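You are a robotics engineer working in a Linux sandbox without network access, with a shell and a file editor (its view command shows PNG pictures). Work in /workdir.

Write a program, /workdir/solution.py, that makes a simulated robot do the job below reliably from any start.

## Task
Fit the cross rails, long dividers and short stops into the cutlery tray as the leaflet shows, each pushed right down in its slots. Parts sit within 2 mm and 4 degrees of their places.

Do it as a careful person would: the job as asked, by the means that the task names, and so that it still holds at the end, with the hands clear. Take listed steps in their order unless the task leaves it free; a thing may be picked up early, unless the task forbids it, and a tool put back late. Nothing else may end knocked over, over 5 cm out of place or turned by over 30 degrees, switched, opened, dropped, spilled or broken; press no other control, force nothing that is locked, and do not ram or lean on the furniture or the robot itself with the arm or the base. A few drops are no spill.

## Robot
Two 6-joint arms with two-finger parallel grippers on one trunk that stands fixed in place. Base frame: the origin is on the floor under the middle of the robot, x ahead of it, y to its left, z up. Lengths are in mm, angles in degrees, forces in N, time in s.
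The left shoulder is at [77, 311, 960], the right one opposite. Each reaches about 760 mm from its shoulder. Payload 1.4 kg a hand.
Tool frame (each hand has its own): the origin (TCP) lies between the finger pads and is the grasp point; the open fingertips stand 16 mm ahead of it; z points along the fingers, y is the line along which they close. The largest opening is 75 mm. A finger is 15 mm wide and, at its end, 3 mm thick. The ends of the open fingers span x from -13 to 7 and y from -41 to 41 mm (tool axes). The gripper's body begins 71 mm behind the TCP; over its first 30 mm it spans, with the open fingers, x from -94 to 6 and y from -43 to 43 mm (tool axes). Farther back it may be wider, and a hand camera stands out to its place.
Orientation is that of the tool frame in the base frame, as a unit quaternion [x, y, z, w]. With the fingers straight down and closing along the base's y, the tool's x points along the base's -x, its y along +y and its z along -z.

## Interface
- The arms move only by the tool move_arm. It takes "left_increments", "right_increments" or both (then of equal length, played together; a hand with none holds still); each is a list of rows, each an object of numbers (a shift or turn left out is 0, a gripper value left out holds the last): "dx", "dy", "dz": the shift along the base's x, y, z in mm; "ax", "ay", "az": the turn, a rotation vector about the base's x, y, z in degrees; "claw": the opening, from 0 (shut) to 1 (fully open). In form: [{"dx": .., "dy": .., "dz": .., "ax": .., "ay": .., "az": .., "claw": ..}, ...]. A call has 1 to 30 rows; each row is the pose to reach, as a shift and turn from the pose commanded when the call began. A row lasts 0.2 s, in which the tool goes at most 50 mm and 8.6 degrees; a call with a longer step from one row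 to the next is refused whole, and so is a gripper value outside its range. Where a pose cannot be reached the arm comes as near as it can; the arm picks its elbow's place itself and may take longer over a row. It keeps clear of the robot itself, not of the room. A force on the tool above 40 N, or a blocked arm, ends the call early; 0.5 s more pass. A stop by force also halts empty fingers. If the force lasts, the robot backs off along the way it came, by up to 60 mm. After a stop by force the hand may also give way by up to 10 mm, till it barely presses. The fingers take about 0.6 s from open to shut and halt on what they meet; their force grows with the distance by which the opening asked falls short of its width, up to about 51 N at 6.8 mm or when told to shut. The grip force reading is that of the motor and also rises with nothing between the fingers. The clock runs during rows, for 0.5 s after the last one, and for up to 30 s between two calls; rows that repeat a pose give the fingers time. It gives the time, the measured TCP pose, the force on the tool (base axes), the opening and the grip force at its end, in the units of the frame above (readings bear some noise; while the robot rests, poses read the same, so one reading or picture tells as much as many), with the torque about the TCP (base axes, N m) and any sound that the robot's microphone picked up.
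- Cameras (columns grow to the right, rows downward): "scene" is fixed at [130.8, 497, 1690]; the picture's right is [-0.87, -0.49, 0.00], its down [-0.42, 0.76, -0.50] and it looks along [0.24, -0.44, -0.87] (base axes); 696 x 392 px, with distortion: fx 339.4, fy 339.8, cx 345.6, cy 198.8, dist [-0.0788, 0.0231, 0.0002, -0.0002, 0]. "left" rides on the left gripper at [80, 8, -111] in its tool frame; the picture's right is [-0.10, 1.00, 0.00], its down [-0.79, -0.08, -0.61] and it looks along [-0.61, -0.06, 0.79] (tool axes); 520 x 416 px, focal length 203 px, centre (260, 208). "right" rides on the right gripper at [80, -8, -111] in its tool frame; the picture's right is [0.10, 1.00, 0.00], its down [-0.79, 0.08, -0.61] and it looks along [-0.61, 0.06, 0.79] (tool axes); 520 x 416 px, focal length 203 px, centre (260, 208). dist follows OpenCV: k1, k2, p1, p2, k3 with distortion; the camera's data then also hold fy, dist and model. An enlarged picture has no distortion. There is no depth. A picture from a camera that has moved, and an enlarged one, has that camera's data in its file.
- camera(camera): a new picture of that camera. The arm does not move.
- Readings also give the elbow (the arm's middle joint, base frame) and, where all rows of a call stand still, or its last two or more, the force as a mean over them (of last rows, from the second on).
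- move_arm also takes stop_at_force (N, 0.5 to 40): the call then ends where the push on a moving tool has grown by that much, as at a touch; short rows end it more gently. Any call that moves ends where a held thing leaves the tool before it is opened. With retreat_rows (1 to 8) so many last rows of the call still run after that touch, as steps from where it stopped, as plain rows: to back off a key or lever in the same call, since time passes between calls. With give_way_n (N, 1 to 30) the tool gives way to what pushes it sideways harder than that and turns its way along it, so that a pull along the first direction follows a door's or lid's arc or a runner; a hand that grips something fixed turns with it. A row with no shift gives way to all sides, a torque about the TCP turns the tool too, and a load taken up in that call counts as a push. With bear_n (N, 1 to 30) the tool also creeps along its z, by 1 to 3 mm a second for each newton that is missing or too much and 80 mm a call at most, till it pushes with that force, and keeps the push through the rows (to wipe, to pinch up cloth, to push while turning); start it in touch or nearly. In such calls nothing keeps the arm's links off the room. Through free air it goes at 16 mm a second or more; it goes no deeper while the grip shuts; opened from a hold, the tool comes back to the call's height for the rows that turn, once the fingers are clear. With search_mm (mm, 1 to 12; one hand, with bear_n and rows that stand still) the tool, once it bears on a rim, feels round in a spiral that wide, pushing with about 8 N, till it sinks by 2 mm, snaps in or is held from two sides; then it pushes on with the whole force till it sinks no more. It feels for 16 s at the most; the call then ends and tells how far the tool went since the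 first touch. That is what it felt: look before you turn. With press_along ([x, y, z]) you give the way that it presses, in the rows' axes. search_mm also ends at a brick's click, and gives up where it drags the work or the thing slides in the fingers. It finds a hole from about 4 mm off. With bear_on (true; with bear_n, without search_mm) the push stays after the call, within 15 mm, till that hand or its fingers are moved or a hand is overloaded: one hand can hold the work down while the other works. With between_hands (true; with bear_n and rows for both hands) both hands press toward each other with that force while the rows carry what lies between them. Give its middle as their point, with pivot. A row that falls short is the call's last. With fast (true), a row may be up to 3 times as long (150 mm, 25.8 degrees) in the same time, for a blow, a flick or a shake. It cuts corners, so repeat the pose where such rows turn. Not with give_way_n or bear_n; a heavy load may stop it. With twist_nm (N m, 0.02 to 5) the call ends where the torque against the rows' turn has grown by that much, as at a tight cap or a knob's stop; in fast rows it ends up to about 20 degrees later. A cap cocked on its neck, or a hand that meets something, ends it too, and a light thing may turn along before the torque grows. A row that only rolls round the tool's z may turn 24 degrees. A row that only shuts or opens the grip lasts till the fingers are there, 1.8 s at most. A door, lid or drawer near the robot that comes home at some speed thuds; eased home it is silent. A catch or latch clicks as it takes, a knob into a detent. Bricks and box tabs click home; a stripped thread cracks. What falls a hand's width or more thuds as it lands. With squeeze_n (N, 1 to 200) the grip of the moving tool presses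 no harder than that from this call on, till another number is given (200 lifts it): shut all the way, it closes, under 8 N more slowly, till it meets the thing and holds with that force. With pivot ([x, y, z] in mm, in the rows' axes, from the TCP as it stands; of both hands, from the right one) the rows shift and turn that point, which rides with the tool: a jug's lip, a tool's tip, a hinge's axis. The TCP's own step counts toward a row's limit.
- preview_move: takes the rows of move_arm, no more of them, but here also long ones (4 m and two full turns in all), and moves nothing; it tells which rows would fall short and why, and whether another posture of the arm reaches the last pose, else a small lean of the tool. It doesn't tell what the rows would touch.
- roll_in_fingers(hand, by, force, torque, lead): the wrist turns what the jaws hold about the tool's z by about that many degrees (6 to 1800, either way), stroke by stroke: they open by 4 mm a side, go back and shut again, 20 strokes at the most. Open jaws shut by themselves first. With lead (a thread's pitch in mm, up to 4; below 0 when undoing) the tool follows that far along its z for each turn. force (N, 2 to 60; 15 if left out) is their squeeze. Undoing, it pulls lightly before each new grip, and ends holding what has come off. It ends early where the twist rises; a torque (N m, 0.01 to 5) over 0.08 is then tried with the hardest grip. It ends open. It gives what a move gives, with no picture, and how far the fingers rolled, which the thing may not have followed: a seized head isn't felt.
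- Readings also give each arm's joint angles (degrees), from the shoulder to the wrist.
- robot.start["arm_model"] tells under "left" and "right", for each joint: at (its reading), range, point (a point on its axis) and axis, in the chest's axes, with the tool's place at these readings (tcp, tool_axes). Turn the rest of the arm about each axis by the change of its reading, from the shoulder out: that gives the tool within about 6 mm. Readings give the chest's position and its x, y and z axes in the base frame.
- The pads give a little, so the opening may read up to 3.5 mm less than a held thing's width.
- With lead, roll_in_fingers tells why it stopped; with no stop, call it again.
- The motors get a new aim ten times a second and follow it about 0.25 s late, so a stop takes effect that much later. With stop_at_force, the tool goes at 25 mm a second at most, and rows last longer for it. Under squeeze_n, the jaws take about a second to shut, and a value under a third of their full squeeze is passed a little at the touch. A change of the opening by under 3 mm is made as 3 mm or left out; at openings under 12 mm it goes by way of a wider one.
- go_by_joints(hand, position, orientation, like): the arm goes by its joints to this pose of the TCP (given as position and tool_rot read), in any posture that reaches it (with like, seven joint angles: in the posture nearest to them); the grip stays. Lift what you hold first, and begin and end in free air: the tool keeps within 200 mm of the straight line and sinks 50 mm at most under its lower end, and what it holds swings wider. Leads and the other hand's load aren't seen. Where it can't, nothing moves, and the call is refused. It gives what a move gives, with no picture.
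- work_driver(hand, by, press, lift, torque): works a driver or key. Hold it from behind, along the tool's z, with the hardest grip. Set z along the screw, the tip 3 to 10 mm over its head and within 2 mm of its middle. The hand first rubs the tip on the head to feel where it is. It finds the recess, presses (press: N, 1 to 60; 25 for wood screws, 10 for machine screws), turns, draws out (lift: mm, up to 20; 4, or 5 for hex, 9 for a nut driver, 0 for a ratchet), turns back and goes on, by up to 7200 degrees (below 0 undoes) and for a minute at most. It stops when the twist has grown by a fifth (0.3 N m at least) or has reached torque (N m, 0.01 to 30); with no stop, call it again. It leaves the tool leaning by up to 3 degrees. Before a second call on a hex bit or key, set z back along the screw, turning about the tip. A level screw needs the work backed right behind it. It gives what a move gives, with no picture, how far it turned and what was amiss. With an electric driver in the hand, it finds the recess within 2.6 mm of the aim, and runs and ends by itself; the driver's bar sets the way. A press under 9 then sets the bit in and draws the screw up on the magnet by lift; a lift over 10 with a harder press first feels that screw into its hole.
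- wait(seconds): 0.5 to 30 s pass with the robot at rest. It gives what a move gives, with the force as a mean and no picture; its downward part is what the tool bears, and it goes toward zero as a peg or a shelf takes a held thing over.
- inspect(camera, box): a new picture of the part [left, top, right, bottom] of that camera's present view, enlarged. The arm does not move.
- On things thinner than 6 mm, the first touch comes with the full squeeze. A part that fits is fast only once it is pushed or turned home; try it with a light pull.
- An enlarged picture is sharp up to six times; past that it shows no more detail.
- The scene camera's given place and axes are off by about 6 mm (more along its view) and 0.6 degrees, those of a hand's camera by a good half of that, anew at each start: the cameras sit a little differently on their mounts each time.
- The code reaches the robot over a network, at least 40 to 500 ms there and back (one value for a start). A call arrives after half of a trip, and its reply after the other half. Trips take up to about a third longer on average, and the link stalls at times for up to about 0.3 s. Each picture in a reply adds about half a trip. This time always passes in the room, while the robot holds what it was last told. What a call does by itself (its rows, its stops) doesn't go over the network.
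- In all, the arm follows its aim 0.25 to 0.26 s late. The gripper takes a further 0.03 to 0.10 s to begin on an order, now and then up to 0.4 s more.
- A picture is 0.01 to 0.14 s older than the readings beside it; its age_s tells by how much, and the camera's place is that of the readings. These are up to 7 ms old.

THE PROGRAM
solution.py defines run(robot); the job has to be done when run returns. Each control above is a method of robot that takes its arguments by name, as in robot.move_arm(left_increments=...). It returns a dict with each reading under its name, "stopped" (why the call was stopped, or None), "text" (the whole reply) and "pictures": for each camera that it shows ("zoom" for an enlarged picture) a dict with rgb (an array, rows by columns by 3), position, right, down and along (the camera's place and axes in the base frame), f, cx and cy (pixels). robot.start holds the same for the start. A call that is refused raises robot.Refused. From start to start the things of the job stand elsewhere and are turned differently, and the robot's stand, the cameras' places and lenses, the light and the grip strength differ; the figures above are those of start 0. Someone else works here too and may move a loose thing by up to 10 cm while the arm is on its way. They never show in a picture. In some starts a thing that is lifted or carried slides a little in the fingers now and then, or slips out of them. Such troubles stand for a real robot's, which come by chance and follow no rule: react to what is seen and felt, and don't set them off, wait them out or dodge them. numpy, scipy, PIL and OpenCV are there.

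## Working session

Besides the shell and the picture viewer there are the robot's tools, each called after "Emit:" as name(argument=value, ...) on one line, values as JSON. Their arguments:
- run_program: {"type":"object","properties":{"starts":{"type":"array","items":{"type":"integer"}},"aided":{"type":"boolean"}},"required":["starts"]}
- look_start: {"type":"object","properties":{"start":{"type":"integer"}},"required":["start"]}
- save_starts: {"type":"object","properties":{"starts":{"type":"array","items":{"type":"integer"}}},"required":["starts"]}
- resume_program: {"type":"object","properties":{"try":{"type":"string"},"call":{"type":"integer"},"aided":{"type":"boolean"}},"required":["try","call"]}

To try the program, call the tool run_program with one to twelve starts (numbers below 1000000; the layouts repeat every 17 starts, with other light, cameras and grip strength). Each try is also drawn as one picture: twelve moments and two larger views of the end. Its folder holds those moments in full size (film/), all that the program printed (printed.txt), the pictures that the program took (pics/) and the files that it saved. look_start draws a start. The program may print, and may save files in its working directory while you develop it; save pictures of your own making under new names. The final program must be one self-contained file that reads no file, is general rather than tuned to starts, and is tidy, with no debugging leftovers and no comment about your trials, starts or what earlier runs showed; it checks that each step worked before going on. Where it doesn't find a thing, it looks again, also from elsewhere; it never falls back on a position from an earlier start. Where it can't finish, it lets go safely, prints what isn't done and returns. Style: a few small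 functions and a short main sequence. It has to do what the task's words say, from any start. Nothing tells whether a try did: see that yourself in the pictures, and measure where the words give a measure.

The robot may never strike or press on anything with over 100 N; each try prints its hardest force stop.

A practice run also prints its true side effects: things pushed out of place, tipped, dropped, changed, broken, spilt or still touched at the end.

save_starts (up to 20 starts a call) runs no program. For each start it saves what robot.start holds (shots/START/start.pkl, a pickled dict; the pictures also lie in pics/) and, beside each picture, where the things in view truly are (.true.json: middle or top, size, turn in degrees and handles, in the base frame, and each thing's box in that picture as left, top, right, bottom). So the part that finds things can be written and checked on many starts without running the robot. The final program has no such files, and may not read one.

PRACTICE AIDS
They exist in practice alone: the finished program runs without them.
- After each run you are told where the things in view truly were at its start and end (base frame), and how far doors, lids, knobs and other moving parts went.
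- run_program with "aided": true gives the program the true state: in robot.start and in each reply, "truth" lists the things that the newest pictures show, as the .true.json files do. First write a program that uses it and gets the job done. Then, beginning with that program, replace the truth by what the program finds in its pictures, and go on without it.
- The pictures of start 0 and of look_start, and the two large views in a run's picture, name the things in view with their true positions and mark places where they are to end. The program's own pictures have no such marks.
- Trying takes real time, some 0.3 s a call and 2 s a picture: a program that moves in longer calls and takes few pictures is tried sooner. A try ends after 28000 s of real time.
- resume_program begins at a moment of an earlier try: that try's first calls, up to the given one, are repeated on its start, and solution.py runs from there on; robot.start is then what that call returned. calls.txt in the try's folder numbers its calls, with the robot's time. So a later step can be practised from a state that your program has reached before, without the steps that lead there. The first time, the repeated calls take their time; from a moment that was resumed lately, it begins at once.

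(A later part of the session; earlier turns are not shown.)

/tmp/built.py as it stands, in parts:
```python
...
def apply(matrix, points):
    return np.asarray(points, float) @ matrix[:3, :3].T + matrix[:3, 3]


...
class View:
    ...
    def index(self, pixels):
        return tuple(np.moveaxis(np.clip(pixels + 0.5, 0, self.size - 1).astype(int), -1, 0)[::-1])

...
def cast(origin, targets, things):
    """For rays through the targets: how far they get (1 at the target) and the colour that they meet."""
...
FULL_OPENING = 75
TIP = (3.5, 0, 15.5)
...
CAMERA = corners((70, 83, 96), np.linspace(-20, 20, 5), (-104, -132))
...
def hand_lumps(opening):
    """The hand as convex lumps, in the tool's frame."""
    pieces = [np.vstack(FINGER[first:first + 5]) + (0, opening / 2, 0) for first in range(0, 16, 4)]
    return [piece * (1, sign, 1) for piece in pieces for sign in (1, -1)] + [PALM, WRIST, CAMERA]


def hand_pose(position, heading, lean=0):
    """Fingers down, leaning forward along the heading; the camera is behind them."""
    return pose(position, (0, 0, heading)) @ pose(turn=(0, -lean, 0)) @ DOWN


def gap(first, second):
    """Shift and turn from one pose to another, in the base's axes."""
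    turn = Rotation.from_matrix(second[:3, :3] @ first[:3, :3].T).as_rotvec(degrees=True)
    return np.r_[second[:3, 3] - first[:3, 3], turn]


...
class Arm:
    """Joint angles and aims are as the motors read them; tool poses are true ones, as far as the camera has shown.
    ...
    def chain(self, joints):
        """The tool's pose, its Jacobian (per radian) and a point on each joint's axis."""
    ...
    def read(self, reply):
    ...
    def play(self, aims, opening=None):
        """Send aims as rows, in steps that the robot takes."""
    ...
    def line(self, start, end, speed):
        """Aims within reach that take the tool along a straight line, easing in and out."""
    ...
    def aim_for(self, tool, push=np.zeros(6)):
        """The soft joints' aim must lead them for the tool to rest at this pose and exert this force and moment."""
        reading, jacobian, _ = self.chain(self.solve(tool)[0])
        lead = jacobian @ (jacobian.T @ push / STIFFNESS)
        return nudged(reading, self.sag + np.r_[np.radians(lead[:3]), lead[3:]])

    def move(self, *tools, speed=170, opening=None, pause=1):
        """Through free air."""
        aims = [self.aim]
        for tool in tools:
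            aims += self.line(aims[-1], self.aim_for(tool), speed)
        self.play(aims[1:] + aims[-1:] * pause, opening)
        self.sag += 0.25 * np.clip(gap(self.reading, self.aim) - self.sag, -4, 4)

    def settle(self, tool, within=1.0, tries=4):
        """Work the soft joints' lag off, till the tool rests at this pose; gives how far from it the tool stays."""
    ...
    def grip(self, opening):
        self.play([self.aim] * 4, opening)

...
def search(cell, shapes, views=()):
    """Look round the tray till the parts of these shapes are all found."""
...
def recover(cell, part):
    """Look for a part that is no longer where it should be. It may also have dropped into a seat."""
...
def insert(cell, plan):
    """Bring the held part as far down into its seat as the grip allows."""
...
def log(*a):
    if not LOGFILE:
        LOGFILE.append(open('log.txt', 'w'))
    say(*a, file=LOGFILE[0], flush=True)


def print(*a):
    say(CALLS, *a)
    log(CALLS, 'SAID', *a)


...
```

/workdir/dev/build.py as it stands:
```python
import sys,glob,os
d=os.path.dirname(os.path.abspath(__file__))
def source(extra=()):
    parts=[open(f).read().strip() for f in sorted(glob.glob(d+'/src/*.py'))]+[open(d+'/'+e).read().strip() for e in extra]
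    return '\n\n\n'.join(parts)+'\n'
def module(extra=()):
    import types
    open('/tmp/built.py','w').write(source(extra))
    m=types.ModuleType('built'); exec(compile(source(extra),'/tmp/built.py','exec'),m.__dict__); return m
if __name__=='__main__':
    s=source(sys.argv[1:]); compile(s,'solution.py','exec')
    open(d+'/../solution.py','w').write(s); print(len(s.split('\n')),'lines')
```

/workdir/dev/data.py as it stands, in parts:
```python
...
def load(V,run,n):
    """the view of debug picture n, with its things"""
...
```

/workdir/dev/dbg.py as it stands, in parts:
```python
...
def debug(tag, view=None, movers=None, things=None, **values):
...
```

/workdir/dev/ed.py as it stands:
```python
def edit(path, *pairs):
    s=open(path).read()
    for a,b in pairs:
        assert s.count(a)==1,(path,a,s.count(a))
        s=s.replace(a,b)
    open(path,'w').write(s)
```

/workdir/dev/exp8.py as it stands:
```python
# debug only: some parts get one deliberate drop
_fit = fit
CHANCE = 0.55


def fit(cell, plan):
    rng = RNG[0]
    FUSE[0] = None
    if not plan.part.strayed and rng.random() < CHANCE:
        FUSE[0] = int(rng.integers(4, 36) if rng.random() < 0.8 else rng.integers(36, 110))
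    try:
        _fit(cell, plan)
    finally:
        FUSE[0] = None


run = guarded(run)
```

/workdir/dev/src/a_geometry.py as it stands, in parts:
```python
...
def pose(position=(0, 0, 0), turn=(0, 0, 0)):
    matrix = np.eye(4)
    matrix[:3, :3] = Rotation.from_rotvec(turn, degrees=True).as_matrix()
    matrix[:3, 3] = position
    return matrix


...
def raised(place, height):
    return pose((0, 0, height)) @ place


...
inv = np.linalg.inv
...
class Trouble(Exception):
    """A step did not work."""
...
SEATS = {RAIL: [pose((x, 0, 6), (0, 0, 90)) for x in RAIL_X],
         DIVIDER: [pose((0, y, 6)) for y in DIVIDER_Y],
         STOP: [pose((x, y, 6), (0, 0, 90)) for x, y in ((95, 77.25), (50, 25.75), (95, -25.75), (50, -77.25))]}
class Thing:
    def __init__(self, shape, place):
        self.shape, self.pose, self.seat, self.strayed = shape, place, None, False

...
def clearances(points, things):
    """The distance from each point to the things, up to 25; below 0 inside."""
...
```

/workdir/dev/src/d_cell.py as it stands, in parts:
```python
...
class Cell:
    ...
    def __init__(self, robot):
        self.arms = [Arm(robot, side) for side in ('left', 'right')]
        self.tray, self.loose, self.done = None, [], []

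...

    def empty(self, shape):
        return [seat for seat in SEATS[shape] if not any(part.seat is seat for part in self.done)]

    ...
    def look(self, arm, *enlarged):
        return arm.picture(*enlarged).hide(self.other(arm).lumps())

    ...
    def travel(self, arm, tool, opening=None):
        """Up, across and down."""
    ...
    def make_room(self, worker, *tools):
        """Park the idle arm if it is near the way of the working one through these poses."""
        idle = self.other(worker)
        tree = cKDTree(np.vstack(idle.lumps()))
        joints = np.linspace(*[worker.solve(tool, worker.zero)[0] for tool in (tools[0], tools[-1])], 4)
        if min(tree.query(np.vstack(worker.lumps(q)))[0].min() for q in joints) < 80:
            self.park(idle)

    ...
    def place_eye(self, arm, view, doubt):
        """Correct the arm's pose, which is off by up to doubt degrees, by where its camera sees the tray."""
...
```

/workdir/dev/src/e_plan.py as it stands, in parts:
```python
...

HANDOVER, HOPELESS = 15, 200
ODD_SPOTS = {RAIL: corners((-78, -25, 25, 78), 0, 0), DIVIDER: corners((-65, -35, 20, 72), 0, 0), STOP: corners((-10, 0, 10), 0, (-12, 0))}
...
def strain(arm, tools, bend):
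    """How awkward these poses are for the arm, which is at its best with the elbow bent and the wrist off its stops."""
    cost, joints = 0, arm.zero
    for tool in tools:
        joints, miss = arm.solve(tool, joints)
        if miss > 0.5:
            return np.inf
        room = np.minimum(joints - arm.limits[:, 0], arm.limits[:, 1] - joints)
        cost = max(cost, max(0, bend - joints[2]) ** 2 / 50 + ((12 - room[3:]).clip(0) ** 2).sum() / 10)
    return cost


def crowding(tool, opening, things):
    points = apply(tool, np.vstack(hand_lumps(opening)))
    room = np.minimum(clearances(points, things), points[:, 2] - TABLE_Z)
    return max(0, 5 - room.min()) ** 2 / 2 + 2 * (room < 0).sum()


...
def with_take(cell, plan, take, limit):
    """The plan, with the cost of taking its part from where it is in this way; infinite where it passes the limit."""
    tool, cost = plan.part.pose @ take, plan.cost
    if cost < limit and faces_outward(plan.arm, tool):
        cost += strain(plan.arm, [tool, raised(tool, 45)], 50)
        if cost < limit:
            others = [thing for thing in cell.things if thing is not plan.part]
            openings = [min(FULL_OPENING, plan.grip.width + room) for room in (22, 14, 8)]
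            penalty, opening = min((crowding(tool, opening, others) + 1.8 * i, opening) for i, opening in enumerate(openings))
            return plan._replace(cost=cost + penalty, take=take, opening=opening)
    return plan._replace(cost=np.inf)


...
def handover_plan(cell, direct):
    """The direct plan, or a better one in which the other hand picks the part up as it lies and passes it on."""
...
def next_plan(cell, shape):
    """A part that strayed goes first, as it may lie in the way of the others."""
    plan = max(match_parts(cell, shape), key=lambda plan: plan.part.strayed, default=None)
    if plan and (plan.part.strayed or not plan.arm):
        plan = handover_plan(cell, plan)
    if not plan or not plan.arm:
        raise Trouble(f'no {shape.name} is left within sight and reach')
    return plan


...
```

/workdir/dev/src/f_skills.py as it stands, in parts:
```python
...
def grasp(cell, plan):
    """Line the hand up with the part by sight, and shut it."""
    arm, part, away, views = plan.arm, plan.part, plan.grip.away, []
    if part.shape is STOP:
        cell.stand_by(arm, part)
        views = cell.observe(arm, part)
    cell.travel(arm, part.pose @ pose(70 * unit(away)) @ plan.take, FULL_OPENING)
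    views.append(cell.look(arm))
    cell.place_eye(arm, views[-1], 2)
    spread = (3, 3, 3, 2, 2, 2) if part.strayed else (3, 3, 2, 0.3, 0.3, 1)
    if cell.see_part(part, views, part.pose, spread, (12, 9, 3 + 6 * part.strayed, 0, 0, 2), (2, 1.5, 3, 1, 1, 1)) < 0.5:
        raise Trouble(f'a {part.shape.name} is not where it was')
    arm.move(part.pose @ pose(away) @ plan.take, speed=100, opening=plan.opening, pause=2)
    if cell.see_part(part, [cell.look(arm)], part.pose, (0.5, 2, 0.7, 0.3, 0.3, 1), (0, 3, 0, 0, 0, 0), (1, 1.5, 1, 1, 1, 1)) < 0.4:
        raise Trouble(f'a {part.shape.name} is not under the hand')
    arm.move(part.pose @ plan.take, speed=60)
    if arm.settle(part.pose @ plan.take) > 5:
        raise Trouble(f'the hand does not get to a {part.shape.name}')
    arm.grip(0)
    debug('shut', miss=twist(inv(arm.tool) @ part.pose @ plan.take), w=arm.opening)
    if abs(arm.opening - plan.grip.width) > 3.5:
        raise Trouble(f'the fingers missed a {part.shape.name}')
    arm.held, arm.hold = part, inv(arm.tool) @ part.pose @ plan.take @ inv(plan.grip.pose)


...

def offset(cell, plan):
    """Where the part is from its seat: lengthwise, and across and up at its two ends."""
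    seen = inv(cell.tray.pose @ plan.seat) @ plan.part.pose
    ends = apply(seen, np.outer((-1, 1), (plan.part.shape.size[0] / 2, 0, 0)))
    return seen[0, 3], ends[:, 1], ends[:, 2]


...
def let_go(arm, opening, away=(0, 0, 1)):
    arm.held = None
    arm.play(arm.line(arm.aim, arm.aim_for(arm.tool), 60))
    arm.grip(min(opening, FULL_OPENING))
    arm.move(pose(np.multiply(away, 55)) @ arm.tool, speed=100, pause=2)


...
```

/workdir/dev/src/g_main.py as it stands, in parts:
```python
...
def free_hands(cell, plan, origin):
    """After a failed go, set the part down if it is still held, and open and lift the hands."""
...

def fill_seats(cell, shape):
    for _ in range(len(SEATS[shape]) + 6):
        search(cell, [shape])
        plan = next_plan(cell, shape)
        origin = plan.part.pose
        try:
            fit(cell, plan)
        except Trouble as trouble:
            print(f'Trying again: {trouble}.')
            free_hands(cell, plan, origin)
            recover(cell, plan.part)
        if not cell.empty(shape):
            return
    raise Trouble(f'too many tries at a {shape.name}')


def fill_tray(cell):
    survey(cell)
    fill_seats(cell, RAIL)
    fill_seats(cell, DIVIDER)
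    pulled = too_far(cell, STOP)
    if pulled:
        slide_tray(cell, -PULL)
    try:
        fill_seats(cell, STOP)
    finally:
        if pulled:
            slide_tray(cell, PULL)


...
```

```bash
cd /workdir/runs; for s in 9 5 1; do echo == $s; awk '/INJECTED/{f=1} f' 021_start$s/log.txt | grep -vE "_eye|_part|strays|post|state|work" | cut -c1-210 | head -24; done
```

```text
== 9
INJECTED drop at [  3. -95.  79.  -1.   1.  33.]
[91] SAID Trying again: a cross rail slipped out of the fingers.
[104] d125_stray.jpg share=0.89 at=[  -7.5 -135.7   17.    87.     2.5    2.8] err=[ 0.2 -0.6 -0.5 87.1 90. ]
[104] d126_stray.jpg share=0.89 at=[  -7.5 -135.7   17.    87.     2.5    2.8] err=[ 0.2 -0.6 -0.5 87.1 90. ]
[104] d127_stray.jpg share=0.89 at=[  -7.5 -135.7   17.    87.     2.5    2.8] err=[ 0.2 -0.6 -0.5 87.1 90. ]
[104] ===== name=cross rail arm=left cost=19.96 seat=[-10.   0.] width=10.0 lean=25.0 giver=22.0
[106] NOTE None ["right hand out of reach, approached as far as the arm can: row 12 (row 12: the arm would meet the robot's body; short by 9.0 mm and 2.0 degrees)"]
[110] NOTE None ["right hand out of reach, approached as far as the arm can: row 4 (row 4: the arm would meet the robot's body; short by 3.0 mm and 0.0 degrees)"]
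[111] NOTE None ["right hand out of reach, approached as far as the arm can: row 1 (row 1: the arm would meet the robot's body; short by 6.0 mm and 0.0 degrees)"]
[112] NOTE None ["right hand out of reach, approached as far as the arm can: row 1 (row 1: the arm would meet the robot's body; short by 11.0 mm and 1.0 degrees)"]
[112] SAID Trying again: the hand does not get to a cross rail.
[130] d164_stray.jpg share=0.8 at=[  -7.3 -135.3   16.1   88.6    2.8    2.6] err=[ 0.4 -0.3 -1.6 88.6 90. ]
[130] d165_stray.jpg share=0.8 at=[  -7.3 -135.3   16.1   88.6    2.8    2.6] err=[ 0.4 -0.3 -1.6 88.6 90. ]
[130] d166_stray.jpg share=0.8 at=[  -7.3 -135.3   16.1   88.6    2.8    2.6] err=[ 0.4 -0.3 -1.6 88.6 90. ]
[130] ===== name=cross rail arm=left cost=19.15 seat=[-10.   0.] width=10.0 lean=25.0 giver=22.0
[132] NOTE None ["right hand out of reach, approached as far as the arm can: row 9 (row 9: the arm would meet the robot's body; short by 3.0 mm and 1.0 degrees)"]
[136] NOTE None ["right hand out of reach, approached as far as the arm can: row 4 (row 4: the arm would meet the robot's body; short by 5.0 mm and 0.0 degrees)"]
[137] NOTE None ["right hand out of reach, approached as far as the arm can: row 1 (row 1: the arm would meet the robot's body; short by 5.0 mm and 0.0 degrees)"]
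[138] NOTE None ["right hand out of reach, approached as far as the arm can: row 1 (row 1: the arm would meet the robot's body; short by 8.0 mm and 1.0 degrees)"]
[138] SAID Trying again: the hand does not get to a cross rail.
[156] d203_stray.jpg share=0.81 at=[  -7.3 -135.1   15.7   89.     2.8    2.6] err=[ 0.3 -0.  -2.1 89.  90. ]
[156] d204_stray.jpg share=0.81 at=[  -7.3 -135.1   15.7   89.     2.8    2.6] err=[ 0.3 -0.  -2.1 89.  90. ]
[156] d205_stray.jpg share=0.81 at=[  -7.3 -135.1   15.7   89.     2.8    2.6] err=[ 0.3 -0.  -2.1 89.  90. ]
[156] ===== name=cross rail arm=left cost=19.16 seat=[-10.   0.] width=10.0 lean=25.0 giver=22.0
== 5
INJECTED drop at [ -3. -77.  81.   0.   0.  -0.]
[114] SAID Trying again: a long divider slipped out of the fingers.
[128] d171_stray.jpg share=0.86 at=[  -8.2 -156.6   22.6 -114.8   -0.    -0.1] err=[ -0.2  -0.9  -0.9 114.8 115. ]
[128] d172_stray.jpg share=0.86 at=[  -8.2 -156.6   22.6 -114.8   -0.    -0.1] err=[ -0.2  -0.9  -0.9 114.8 115. ]
[128] d173_stray.jpg share=0.86 at=[  -8.2 -156.6   22.6 -114.8   -0.    -0.1] err=[ -0.2  -0.9  -0.9 114.8 115. ]
[128] ===== name=long divider arm=left cost=141.06 seat=[ 0.  51.5] width=6.0 lean=10.0 giver=50.0
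[136] SAID Trying again: the hand does not get to a long divider.
[155] d240_stray.jpg share=0.81 at=[  -8.2 -156.4   22.3 -114.2   -0.1    0.1] err=[ -0.2  -0.6  -1.  114.2 115. ]
[155] d241_stray.jpg share=0.81 at=[  -8.2 -156.4   22.3 -114.2   -0.1    0.1] err=[ -0.2  -0.6  -1.  114.2 115. ]
[155] d242_stray.jpg share=0.81 at=[  -8.2 -156.4   22.3 -114.2   -0.1    0.1] err=[ -0.2  -0.6  -1.  114.2 115. ]
[155] ===== name=long divider arm=left cost=136.05 seat=[ 0.  51.5] width=6.0 lean=10.0 giver=50.0
[163] SAID Trying again: the hand does not get to a long divider.
[182] d309_stray.jpg share=0.81 at=[  -8.2 -156.4   22.3 -114.2   -0.     0.1] err=[ -0.2   0.4  -0.9 114.2 115. ]
[182] d310_stray.jpg share=0.81 at=[  -8.2 -156.4   22.3 -114.2   -0.     0.1] err=[ -0.2   0.4  -0.9 114.2 115. ]
[182] d311_stray.jpg share=0.81 at=[  -8.2 -156.4   22.3 -114.2   -0.     0.1] err=[ -0.2   0.4  -0.9 114.2 115. ]
[182] ===== name=long divider arm=left cost=135.86 seat=[ 0.  51.5] width=6.0 lean=10.0 giver=50.0
[190] SAID Trying again: the hand does not get to a long divider.
[209] d378_stray.jpg share=0.81 at=[  -8.  -156.4   22.4 -114.2   -0.     0.1] err=[ -0.1   0.4  -0.9 114.2 115. ]
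[209] d379_stray.jpg share=0.81 at=[  -8.  -156.4   22.4 -114.2   -0.     0.1] err=[ -0.1   0.4  -0.9 114.2 115. ]
[209] d380_stray.jpg share=0.81 at=[  -8.  -156.4   22.4 -114.2   -0.     0.1] err=[ -0.1   0.4  -0.9 114.2 115. ]
[209] ===== name=long divider arm=left cost=135.69 seat=[ 0.  51.5] width=6.0 lean=10.0 giver=50.0
[217] SAID Trying again: the hand does not get to a long divider.
[236] d447_stray.jpg share=0.81 at=[  -8.  -156.4   22.4 -114.4   -0.1    0. ] err=[ -0.1   0.4  -0.9 114.4 115. ]
[236] d448_stray.jpg share=0.81 at=[  -8.  -156.4   22.4 -114.4   -0.1    0. ] err=[ -0.1   0.4  -0.9 114.4 115. ]
== 1
INJECTED drop at [  -1. -197.   24.    0.    0.   -0.]
[37] SAID Trying again: a cross rail slipped out of the fingers.
[50] d078_stray.jpg share=0.93 at=[  -1.5 -194.6    4.5   -0.5   -0.1    0. ] err=[ 0.5  0.5 -0.5  0.5  0. ]
[50] d079_stray.jpg share=0.93 at=[  -1.5 -194.6    4.5   -0.5   -0.1    0. ] err=[ 0.5  0.5 -0.5  0.5  0. ]
[50] d080_stray.jpg share=0.93 at=[  -1.5 -194.6    4.5   -0.5   -0.1    0. ] err=[ 0.5  0.5 -0.5  0.5  0. ]
[50] ===== name=cross rail arm=right cost=0.0 seat=[-10.   0.] width=10.0 lean=0.0 giver=0
[57] shut miss=[-0.5  0.7 -0.3  0.1  0.1  0.1] w=9.0
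[86] ===== name=cross rail arm=right cost=0.0 seat=[-90.   0.] width=10.0 lean=0.0 giver=0
[96] shut miss=[ 1.   0.1  0.1  0.1  0.1 -0.2] w=9.0
[128] ===== name=long divider arm=right cost=0.0 seat=[ 0.  51.5] width=6.0 lean=0.0 giver=0
[136] shut miss=[-1.  -0.9 -0.9 -0.1 -0.4 -0.1] w=5.3
INJECTED drop at [ -2. -94.  78.   0.   0.  -0.]
[140] SAID Trying again: a long divider slipped out of the fingers.
[153] d213_stray.jpg share=0.89 at=[ -13.8 -156.7   22.3 -115.4    0.1   -0. ] err=[  0.3  -0.1  -1.4 115.4 115. ]
[153] d214_stray.jpg share=0.89 at=[ -13.8 -156.7   22.3 -115.4    0.1   -0. ] err=[  0.3  -0.1  -1.4 115.4 115. ]
[153] d215_stray.jpg share=0.89 at=[ -13.8 -156.7   22.3 -115.4    0.1   -0. ] err=[  0.3  -0.1  -1.4 115.4 115. ]
[153] ===== name=long divider arm=left cost=157.72 seat=[ 0.  51.5] width=6.0 lean=15.0 giver=50.0
[162] SAID Trying again: the hand does not get to a long divider.
[180] d282_stray.jpg share=0.91 at=[ -13.8 -156.5   22.  -114.8    0.1   -0.1] err=[  0.3   0.1  -1.5 114.8 115. ]
[180] d283_stray.jpg share=0.91 at=[ -13.8 -156.5   22.  -114.8    0.1   -0.1] err=[  0.3   0.1  -1.5 114.8 115. ]
[180] d284_stray.jpg share=0.91 at=[ -13.8 -156.5   22.  -114.8    0.1   -0.1] err=[  0.3   0.1  -1.5 114.8 115. ]
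[180] ===== name=long divider arm=left cost=150.78 seat=[ 0.  51.5] width=6.0 lean=15.0 giver=50.0
[188] SAID Trying again: the hand does not get to a long divider.
[206] d351_stray.jpg share=0.93 at=[ -13.7 -156.5   21.9 -114.     0.1    0. ] err=[  0.4   0.4  -1.2 114.  115. ]
```

```bash
cd /workdir/dev; cat > /tmp/t13.py <<'E'
import sys,pickle,glob,re,numpy as np
sys.path.insert(0,'/workdir/dev')
import build
V=build.module()
np.set_printoptions(precision=0,suppress=True,linewidth=200)
class R: pass
for run in sorted(glob.glob('/workdir/runs/0[12]*')):
    try: txt=open(run+'/log.txt').read(); L=pickle.load(open(run+'/log.pkl','rb'))
    except Exception: continue
    r=R(); r.start=pickle.load(open('/workdir/shots/0/start.pkl','rb'))
    arms={s:V.Arm(r,s) for s in('left','right')}
    last=-9
    for m in re.finditer(r'\[(\d+)\] NOTE.*?\(row \d+: ([^;)]*)',txt):
        c=int(m[1])
        e=[x for x in L if x[0]==c]
        if not e or c-last<8: continue
        last=c
        e=e[0]; a=arms[e[1]]; pts=V.apply(e[4],np.vstack(V.hand_lumps(40)))
        print(run[-11:],c,m[2][:34],e[1],'tcp',e[4][:3,3],'q',e[5],'minx',pts[pts[:,0].argmin()],'wrist',a.chain(e[5])[2][4])
E
python3 /tmp/t13.py | tail -40
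```

```text
/021_start9 106 the arm would meet the robot's bod right tcp [ 249. -306.  846.] q [  2. -11. 145.  35.  93.  -5.] minx [ 128. -291.  957.] wrist [ 299. -291. 1025.]
/021_start9 132 the arm would meet the robot's bod right tcp [ 246. -310.  842.] q [ -1. -10. 146.  34.  91.  -6.] minx [ 127. -297.  954.] wrist [ 298. -304. 1021.]
/021_start9 158 the arm would meet the robot's bod right tcp [ 245. -311.  840.] q [ -1. -10. 146.  34.  91.  -6.] minx [ 126. -297.  953.] wrist [ 298. -306. 1018.]
/021_start9 184 the arm would meet the robot's bod right tcp [ 246. -312.  840.] q [ -2. -10. 147.  33.  91.  -6.] minx [ 126. -298.  952.] wrist [ 298. -307. 1019.]
/021_start9 209 the arm would meet the robot's bod right tcp [ 246. -311.  842.] q [ -1. -10. 146.  34.  91.  -6.] minx [ 127. -296.  954.] wrist [ 299. -303. 1020.]
/021_start9 235 the arm would meet the robot's bod right tcp [ 245. -311.  839.] q [ -1. -10. 147.  33.  91.  -6.] minx [ 126. -296.  951.] wrist [ 297. -305. 1018.]
```

```bash
cd /workdir/dev; python3 - <<'E'
from ed import edit
edit('src/a_geometry.py',
("self.shape, self.pose, self.seat, self.strayed = shape, place, None, False","self.shape, self.pose, self.seat, self.strayed, self.drags = shape, place, None, False, 0"))
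edit('src/d_cell.py',
("self.tray, self.loose, self.done = None, [], []","self.tray, self.loose, self.done, self.missed = None, [], [], []"),
("""    def empty(self, shape):""","""    def besides(self, part):
        return [thing for thing in self.things if thing is not part]

    def empty(self, shape):"""))
edit('src/e_plan.py',
("""        cost = max(cost, max(0, bend - joints[2]) ** 2 / 50 + ((12 - room[3:]).clip(0) ** 2).sum() / 10)""",
"""        near_trunk = max(0, 148 - apply(tool, CAMERA)[:, 0].min())
        cost = max(cost, max(0, bend - joints[2]) ** 2 / 50 + ((12 - room[3:]).clip(0) ** 2).sum() / 10 + near_trunk ** 2 / 10)"""),
("which is at its best with the elbow bent and the wrist off its stops.","which is at its best with the elbow bent, the wrist off its stops and the trunk clear."),
("""    tool, cost = plan.part.pose @ take, plan.cost
""","""    tool = plan.part.pose @ take
    cost = plan.cost + sum(12 for missed in cell.missed if np.linalg.norm(gap(missed, tool)) < 30)
"""),
("""            others = [thing for thing in cell.things if thing is not plan.part]
""",""),
("crowding(tool, opening, others) + 1.8 * i","crowding(tool, opening, cell.besides(plan.part)) + 1.8 * i"),
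("""    if plan and (plan.part.strayed or not plan.arm):
        plan = handover_plan(cell, plan)
    if not plan or not plan.arm:
        raise Trouble(f'no {shape.name} is left within sight and reach')
    return plan
""","""    if not plan:
        raise Trouble(f'no {shape.name} is to be seen')
    return handover_plan(cell, plan) if plan.part.strayed or plan.cost > AWKWARD else plan
"""),
("HANDOVER, HOPELESS = 15, 200","HANDOVER, AWKWARD, HOPELESS = 15, 50, 150"))
edit('src/f_skills.py',
("""    arm, part, away, views = plan.arm, plan.part, plan.grip.away, []
""","""    arm, part, away, views = plan.arm, plan.part, plan.grip.away, []
    cell.missed.append(part.pose @ plan.take)
"""),
("""    arm.held, arm.hold = part, inv(arm.tool)""","""    cell.missed.pop()
    arm.held, arm.hold = part, inv(arm.tool)"""),
('''def offset(cell, plan):''','''def drag(cell, part):
    """Press the shut fingertips on a part that no hand gets round, and draw it toward free room."""
    others, spot = cell.besides(part), apply(part.pose, part.shape.size * (1 / 9, 0, 1 / 2))
    spot[2] += 100 * (1 - min(1, cast(spot + (0, 0, 100), spot[None], [part])[0][0]))

    def room(shift):
        return (clearances(np.vstack([part.points + shift / 2, part.points + shift]), others).mean()
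                - np.linalg.norm(spot + shift - cell.middle) / 50)

    def cost(option):
        arm, tool = option
        return strain(arm, [tool, raised(tool, 60)], 70) + crowding(tool, 0, others) + crowding(pose(shift) @ tool, 0, others)

    shift = max((30 * pose(turn=(0, 0, turn))[:3, 0] for turn in range(0, 360, 30)), key=room)
    tools = [hand_pose(spot, heading, lean) @ pose(np.negative(TIP)) for lean, heading in product((0, 20, 40), range(-90, 91, 30))]
    arm, tool = min(product(cell.arms, tools), key=cost)
    debug('drag', shift=shift, spot=spot, cost=cost((arm, tool)), arm=arm.side)
    if cost((arm, tool)) > HOPELESS:
        raise Trouble(f'a {part.shape.name} lies out of reach')
    cell.make_room(arm, arm.tool, tool)
    cell.travel(arm, raised(tool, 60), FULL_OPENING)
    cell.place_eye(arm, cell.look(arm), 2)
    arm.move(raised(tool, 12), speed=100, opening=0, pause=4)
    arm.settle(raised(tool, 12))
    start, end = (arm.aim_for(pose(share * shift) @ tool, np.r_[share * shift[:2] / 12, -6, 0, 0, 0]) for share in (0, 1))
    arm.play(arm.line(arm.aim, start, 30) + arm.line(start, end, 30))
    let_go(arm, 0)
    part.drags += 1


def offset(cell, plan):'''))
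s=open('src/g_main.py').read()
a=s.index("def fill_seats("); b=s.index("def fill_tray(")
s=s[:a]+'''def try_plan(cell, plan):
    part, origin = plan.part, plan.part.pose
    if not plan.arm or part.strayed and plan.cost > AWKWARD + 25 * part.drags:
        drag(cell, part)
        return recover(cell, part)
    try:
        fit(cell, plan)
    except Trouble as trouble:
        print(f'Trying again: {trouble}.')
        free_hands(cell, plan, origin)
        recover(cell, part)


def fill_seats(cell, shape):
    for _ in range(len(SEATS[shape]) + 8):
        search(cell, [shape])
        try_plan(cell, next_plan(cell, shape))
        if not cell.empty(shape):
            return
    raise Trouble(f'too many tries at a {shape.name}')


'''+s[b:]
open('src/g_main.py','w').write(s)
E
python3 build.py dbg.py inject.py exp8.py; grep -h "=====" ../runs/019_*/log.txt ../runs/021_start2/log.txt | grep -o "cost=[0-9.]*" | sort -t= -k2 -n | tail -8
```

```text
1774 lines
cost=15.37
cost=15.92
cost=16.97
cost=18.27
cost=19.45
cost=19.84
cost=20.73
cost=20.98
```

Emit:
run_program(starts=[9,5,1,8], aided=true)

```text
start 9: the program ran to its end; ended at 718 s after 290 calls; force stops 0; side effects: none; picture: runs/022_start9/film.png
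truly, at the start (base frame, mm): cutlery tray middle [345.0, -165.0, 768.0], turned -90.0 degrees; cross rail middle [345.0, -320.0, 756.0], turned 0.0 degrees; cross rail middle [329.0, -360.0, 756.0], turned 0.0 degrees; long divider middle [345.0, -400.0, 770.0], turned -90.0 degrees; long divider middle [345.0, -440.0, 770.0], turned -90.0 degrees; long divider middle [386.0, -504.0, 765.0], turned -91.0 degrees; short stop middle [263.0, 7.0, 770.0], turned -90.0 degrees; short stop middle [318.0, 7.0, 770.0], turned -90.0 degrees; short stop middle [373.0, 7.0, 770.0], turned -90.0 degrees; short stop middle [428.0, 7.0, 770.0], turned -90.0 degrees; brown mailer middle [295.0, 320.0, 741.0], turned -90.0 degrees; brown mailer back wall middle [382.0, 320.0, 741.0], turned to -0.0 degrees (shut 90.0, open 0.0); brown mailer left outer wall middle [295.0, 439.0, 741.0], turned to -0.0 degrees (shut 90.0, open 0.0); brown mailer left back ear middle [381.0, 430.0, 741.0], turned to 0.0 degrees (shut 90.0, open 0.0); brown mailer front wall middle [208.0, 320.0, 741.0], turned to 0.0 degrees (shut 90.0, open 0.0); brown mailer left wall top middle [295.0, 473.0, 741.0], turned to 0.0 degrees (shut 90.0, open 0.0)
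truly, at the end (base frame, mm): cutlery tray middle [345.0, -164.0, 768.0], turned -90.0 degrees; cross rail middle [320.0, -294.0, 745.0], turned 0.0 degrees; cross rail middle [255.0, -164.0, 757.0], turned 90.0 degrees; long divider middle [345.0, -400.0, 770.0], turned -90.0 degrees; long divider middle [345.0, -440.0, 770.0], turned -90.0 degrees; long divider middle [386.0, -504.0, 765.0], turned -91.0 degrees; short stop middle [263.0, 7.0, 770.0], turned -90.0 degrees; short stop middle [318.0, 7.0, 770.0], turned -90.0 degrees; short stop middle [373.0, 7.0, 770.0], turned -90.0 degrees; short stop middle [428.0, 7.0, 770.0], turned -90.0 degrees; brown mailer left outer wall middle [295.0, 439.0, 741.0], turned to -0.0 degrees (shut 90.0, open 0.0); brown mailer left wall top middle [295.0, 473.0, 741.0], turned to 0.0 degrees (shut 90.0, open 0.0); brown mailer left front ear middle [209.0, 430.0, 741.0], turned to -0.0 degrees (shut 90.0, open 0.0); brown mailer left inner wall middle [295.0, 506.0, 741.0], turned to 0.0 degrees (shut 90.0, open 0.0); brown mailer left back ear middle [381.0, 430.0, 741.0], turned to 0.0 degrees (shut 90.0, open 0.0); brown mailer middle [295.0, 320.0, 741.0], turned -90.0 degrees
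truly, parts that move: brown mailer back wall turns from 90 (shut) to 0 (open) degrees: -0 at the start, -0 to -0 on the way, -0 at the end; brown mailer left outer wall turns from 90 (shut) to 0 (open) degrees: -0 at the start, -0 to -0 on the way, -0 at the end; brown mailer left back ear turns from 90 (shut) to 0 (open) degrees: 0 at the start, 0 to 0 on the way, 0 at the end; brown mailer front wall turns from 90 (shut) to 0 (open) degrees: 0 at the start, 0 to 0 on the way, 0 at the end; brown mailer left wall top turns from 90 (shut) to 0 (open) degrees: 0 at the start, 0 to 0 on the way, 0 at the end; brown mailer right outer wall turns from 90 (shut) to 0 (open) degrees: -0 at the start, -0 to -0 on the way, -0 at the end; brown mailer right wall top turns from 90 (shut) to 0 (open) degrees: 0 at the start, 0 to 0 on the way, 0 at the end; brown mailer right back ear turns from 90 (shut) to 0 (open) degrees: 0 at the start, 0 to 0 on the way, 0 at the end
[88] Trying again: a cross rail slipped out of the fingers.
[192] Trying again: the hand does not get to a cross rail.
[218] Trying again: the hand does not get to a cross rail.
[244] Trying again: the hand does not get to a cross rail.
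[270] Trying again: the hand does not get to a cross rail.
[288] Stopped: too many tries at a cross rail.
[290] Not fitted: 1 cross rail, 3 long divider, 4 short stop

start 5: the program ran to its end; ended at 1000 s after 352 calls; force stops 0; side effects: none; picture: runs/022_start5/film.png
truly, at the start (base frame, mm): cutlery tray middle [445.0, 35.0, 768.0], turned -90.0 degrees; cross rail middle [445.0, -120.0, 756.0], turned 0.0 degrees; cross rail middle [445.0, -160.0, 756.0], turned 0.0 degrees; long divider middle [445.0, -200.0, 770.0], turned -90.0 degrees; long divider middle [445.0, -240.0, 770.0], turned -90.0 degrees; long divider middle [434.0, -307.0, 765.0], turned -87.0 degrees; short stop middle [363.0, 207.0, 770.0], turned -90.0 degrees; short stop middle [418.0, 207.0, 770.0], turned -90.0 degrees; short stop middle [473.0, 207.0, 770.0], turned -90.0 degrees; short stop middle [528.0, 207.0, 770.0], turned -90.0 degrees; brown mailer right inner wall middle [395.0, 334.0, 741.0], turned to 0.0 degrees (shut 90.0, open 0.0); brown mailer right wall top middle [395.0, 367.0, 741.0], turned to 0.0 degrees (shut 90.0, open 0.0); brown mailer right front ear middle [309.0, 410.0, 741.0], turned to -0.0 degrees (shut 90.0, open 0.0); brown mailer right outer wall middle [395.0, 401.0, 741.0], turned to -0.0 degrees (shut 90.0, open 0.0); brown mailer right back ear middle [481.0, 410.0, 741.0], turned to 0.0 degrees (shut 90.0, open 0.0)
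truly, at the end (base frame, mm): cutlery tray middle [445.0, 35.0, 768.0], turned -90.0 degrees; cross rail middle [435.0, 34.0, 757.0], turned 90.0 degrees; cross rail middle [355.0, 34.0, 757.0], turned 90.0 degrees; long divider middle [438.0, -101.0, 754.0], turned 90.0 degrees; long divider middle [445.0, -240.0, 770.0], turned -90.0 degrees; long divider middle [434.0, -307.0, 765.0], turned -87.0 degrees; short stop middle [363.0, 207.0, 770.0], turned -90.0 degrees; short stop middle [418.0, 207.0, 770.0], turned -90.0 degrees; short stop middle [473.0, 207.0, 770.0], turned -90.0 degrees; short stop middle [528.0, 207.0, 770.0], turned -90.0 degrees; brown mailer right front ear middle [309.0, 410.0, 741.0], turned to -0.0 degrees (shut 90.0, open 0.0); brown mailer front wall middle [308.0, 520.0, 741.0], turned to 0.0 degrees (shut 90.0, open 0.0); brown mailer right outer wall middle [395.0, 401.0, 741.0], turned to -0.0 degrees (shut 90.0, open 0.0); brown mailer right wall top middle [395.0, 367.0, 741.0], turned to 0.0 degrees (shut 90.0, open 0.0); brown mailer right inner wall middle [395.0, 334.0, 741.0], turned to 0.0 degrees (shut 90.0, open 0.0); brown mailer middle [395.0, 520.0, 741.0], turned -90.0 degrees
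truly, parts that move: brown mailer right inner wall turns from 90 (shut) to 0 (open) degrees: 0 at the start, 0 to 0 on the way, 0 at the end; brown mailer right wall top turns from 90 (shut) to 0 (open) degrees: 0 at the start, 0 to 0 on the way, 0 at the end; brown mailer right front ear turns from 90 (shut) to 0 (open) degrees: -0 at the start, -0 to -0 on the way, -0 at the end; brown mailer right outer wall turns from 90 (shut) to 0 (open) degrees: -0 at the start, -0 to -0 on the way, -0 at the end; brown mailer right back ear turns from 90 (shut) to 0 (open) degrees: 0 at the start, 0 to 0 on the way, 0 at the end; brown mailer front wall turns from 90 (shut) to 0 (open) degrees: 0 at the start, 0 to 0 on the way, 0 at the end; brown mailer right lid wing turns from 90 (shut) to 0 (open) degrees: 0 at the start, 0 to 0 on the way, 0 at the end
[129] Trying again: a long divider slipped out of the fingers.
[350] Stopped: too many tries at a long divider.
[352] Not fitted: 3 long divider, 4 short stop

start 1: the program ran to its end; ended at 1200 s after 612 calls; force stops 0; side effects: none; picture: runs/022_start1/film.png
truly, at the start (base frame, mm): cutlery tray middle [345.0, -165.0, 768.0], turned -90.0 degrees; cross rail middle [345.0, -320.0, 756.0], turned 0.0 degrees; cross rail middle [345.0, -360.0, 756.0], turned 0.0 degrees; long divider middle [345.0, -400.0, 770.0], turned -90.0 degrees; long divider middle [345.0, -440.0, 770.0], turned -90.0 degrees; long divider middle [385.0, -504.0, 765.0], turned -89.0 degrees; short stop middle [263.0, 7.0, 770.0], turned -90.0 degrees; short stop middle [318.0, 7.0, 770.0], turned -90.0 degrees; short stop middle [373.0, 7.0, 770.0], turned -90.0 degrees; short stop middle [428.0, 7.0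, 770.0], turned -90.0 degrees; brown mailer right inner wall middle [295.0, 134.0, 741.0], turned to 0.0 degrees (shut 90.0, open 0.0); brown mailer right wall top middle [295.0, 167.0, 741.0], turned to 0.0 degrees (shut 90.0, open 0.0); brown mailer right outer wall middle [295.0, 201.0, 741.0], turned to -0.0 degrees (shut 90.0, open 0.0); brown mailer right front ear middle [209.0, 210.0, 741.0], turned to -0.0 degrees (shut 90.0, open 0.0); brown mailer right back ear middle [381.0, 210.0, 741.0], turned to 0.0 degrees (shut 90.0, open 0.0); brown mailer right lid wing middle [468.0, 220.0, 741.0], turned to 0.0 degrees (shut 90.0, open 0.0)
truly, at the end (base frame, mm): cutlery tray middle [340.0, -158.0, 768.0], turned -90.0 degrees; cross rail middle [250.0, -158.0, 757.0], turned 90.0 degrees; cross rail middle [330.0, -158.0, 757.0], turned 90.0 degrees; long divider middle [340.0, -107.0, 771.0], turned -90.0 degrees; long divider middle [340.0, -158.0, 771.0], turned -90.0 degrees; long divider middle [340.0, -210.0, 771.0], turned -90.0 degrees; short stop middle [390.0, -132.0, 771.0], turned -91.0 degrees; short stop middle [435.0, -82.0, 771.0], turned -91.0 degrees; short stop middle [434.0, -184.0, 772.0], turned -90.0 degrees; short stop middle [389.0, -235.0, 771.0], turned -90.0 degrees; brown mailer left outer wall middle [295.0, 439.0, 741.0], turned to -0.0 degrees (shut 90.0, open 0.0); brown mailer left wall top middle [295.0, 473.0, 741.0], turned to 0.0 degrees (shut 90.0, open 0.0); brown mailer left inner wall middle [295.0, 506.0, 741.0], turned to 0.0 degrees (shut 90.0, open 0.0); brown mailer middle [295.0, 320.0, 741.0], turned -90.0 degrees; brown mailer front wall middle [208.0, 320.0, 741.0], turned to 0.0 degrees (shut 90.0,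 open 0.0); brown mailer left back ear middle [381.0, 430.0, 741.0], turned to 0.0 degrees (shut 90.0, open 0.0)
truly, parts that move: brown mailer right inner wall turns from 90 (shut) to 0 (open) degrees: 0 at the start, 0 to 0 on the way, 0 at the end; brown mailer right wall top turns from 90 (shut) to 0 (open) degrees: 0 at the start, 0 to 0 on the way, 0 at the end; brown mailer right outer wall turns from 90 (shut) to 0 (open) degrees: -0 at the start, -0 to -0 on the way, -0 at the end; brown mailer right front ear turns from 90 (shut) to 0 (open) degrees: -0 at the start, -0 to -0 on the way, -0 at the end; brown mailer right back ear turns from 90 (shut) to 0 (open) degrees: 0 at the start, 0 to 0 on the way, 0 at the end; brown mailer right lid wing turns from 90 (shut) to 0 (open) degrees: 0 at the start, 0 to 0 on the way, 0 at the end; brown mailer back wall turns from 90 (shut) to 0 (open) degrees: -0 at the start, -0 to -0 on the way, -0 at the end; brown mailer left outer wall turns from 90 (shut) to 0 (open) degrees: -0 at the start, -0 to -0 on the way, -0 at the end
[38] Trying again: a cross rail slipped out of the fingers.
[142] Trying again: a long divider slipped out of the fingers.
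[358] Trying again: a short stop slipped out of the fingers.
[485] Trying again: a short stop slipped out of the fingers.
[511] Trying again: the hand does not get to a short stop.
[612] All nine parts are seated.

start 8: the program ran to its end; ended at 1117 s after 479 calls; force stops 0; side effects: none; picture: runs/022_start8/film.png
truly, at the start (base frame, mm): cutlery tray middle [445.0, 35.0, 768.0], turned -90.0 degrees; cross rail middle [445.0, -120.0, 756.0], turned 0.0 degrees; cross rail middle [445.0, -160.0, 756.0], turned 0.0 degrees; long divider middle [445.0, -200.0, 770.0], turned -90.0 degrees; long divider middle [445.0, -240.0, 770.0], turned -90.0 degrees; long divider middle [445.0, -280.0, 770.0], turned -90.0 degrees; short stop middle [363.0, 207.0, 770.0], turned -90.0 degrees; short stop middle [418.0, 207.0, 770.0], turned -90.0 degrees; short stop middle [473.0, 207.0, 770.0], turned -90.0 degrees; short stop middle [528.0, 207.0, 770.0], turned -90.0 degrees; brown mailer front wall middle [308.0, 520.0, 741.0], turned to 0.0 degrees (shut 90.0, open 0.0); brown mailer right front ear middle [309.0, 410.0, 741.0], turned to -0.0 degrees (shut 90.0, open 0.0); brown mailer middle [395.0, 520.0, 741.0], turned -90.0 degrees; brown mailer right outer wall middle [395.0, 401.0, 741.0], turned to -0.0 degrees (shut 90.0, open 0.0); brown mailer left front ear middle [309.0, 630.0, 741.0], turned to -0.0 degrees (shut 90.0, open 0.0); brown mailer right wall top middle [395.0, 367.0, 741.0], turned to 0.0 degrees (shut 90.0, open 0.0)
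truly, at the end (base frame, mm): cutlery tray middle [445.0, 35.0, 768.0], turned -90.0 degrees; cross rail middle [435.0, 35.0, 757.0], turned 90.0 degrees; cross rail middle [355.0, 36.0, 757.0], turned 90.0 degrees; long divider middle [444.0, 87.0, 771.0], turned -90.0 degrees; long divider middle [445.0, 36.0, 771.0], turned -90.0 degrees; long divider middle [438.0, -40.0, 775.0], turned 0.0 degrees; short stop middle [363.0, 207.0, 770.0], turned -90.0 degrees; short stop middle [418.0, 207.0, 770.0], turned -90.0 degrees; short stop middle [473.0, 207.0, 770.0], turned -90.0 degrees; short stop middle [528.0, 207.0, 770.0], turned -90.0 degrees; brown mailer right front ear middle [309.0, 410.0, 741.0], turned to -0.0 degrees (shut 90.0, open 0.0); brown mailer right outer wall middle [395.0, 401.0, 741.0], turned to -0.0 degrees (shut 90.0, open 0.0); brown mailer front wall middle [308.0, 520.0, 741.0], turned to 0.0 degrees (shut 90.0, open 0.0); brown mailer right wall top middle [395.0, 367.0, 741.0], turned to 0.0 degrees (shut 90.0, open 0.0); brown mailer right inner wall middle [395.0, 334.0, 741.0], turned to 0.0 degrees (shut 90.0, open 0.0); brown mailer middle [395.0, 520.0, 741.0], turned -90.0 degrees
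truly, parts that move: brown mailer front wall turns from 90 (shut) to 0 (open) degrees: 0 at the start, 0 to 0 on the way, 0 at the end; brown mailer right front ear turns from 90 (shut) to 0 (open) degrees: -0 at the start, -0 to -0 on the way, -0 at the end; brown mailer right outer wall turns from 90 (shut) to 0 (open) degrees: -0 at the start, -0 to -0 on the way, -0 at the end; brown mailer left front ear turns from 90 (shut) to 0 (open) degrees: -0 at the start, -0 to -0 on the way, -0 at the end; brown mailer right wall top turns from 90 (shut) to 0 (open) degrees: 0 at the start, 0 to 0 on the way, 0 at the end; brown mailer right inner wall turns from 90 (shut) to 0 (open) degrees: 0 at the start, 0 to 0 on the way, 0 at the end; brown mailer right back ear turns from 90 (shut) to 0 (open) degrees: 0 at the start, 0 to 0 on the way, 0 at the end; brown mailer right lid wing turns from 90 (shut) to 0 (open) degrees: 0 at the start, 0 to 0 on the way, 0 at the end
[38] Trying again: a cross rail slipped out of the fingers.
[167] Trying again: a long divider slipped out of the fingers.
[243] Trying again: a long divider slipped out of the fingers.
[271] Trying again: a long divider slipped out of the fingers.
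  return _methods._mean(a, axis=axis, dtype=dtype,
  ret = um.true_divide(
[319] Trying again: a long divider slipped out of the fingers.
[433] Trying again: the hand does not get to a long divider.
[459] Trying again: the hand does not get to a long divider.
[477] Stopped: too many tries at a long divider.
[479] Not fitted: 1 long divider, 4 short stop
```

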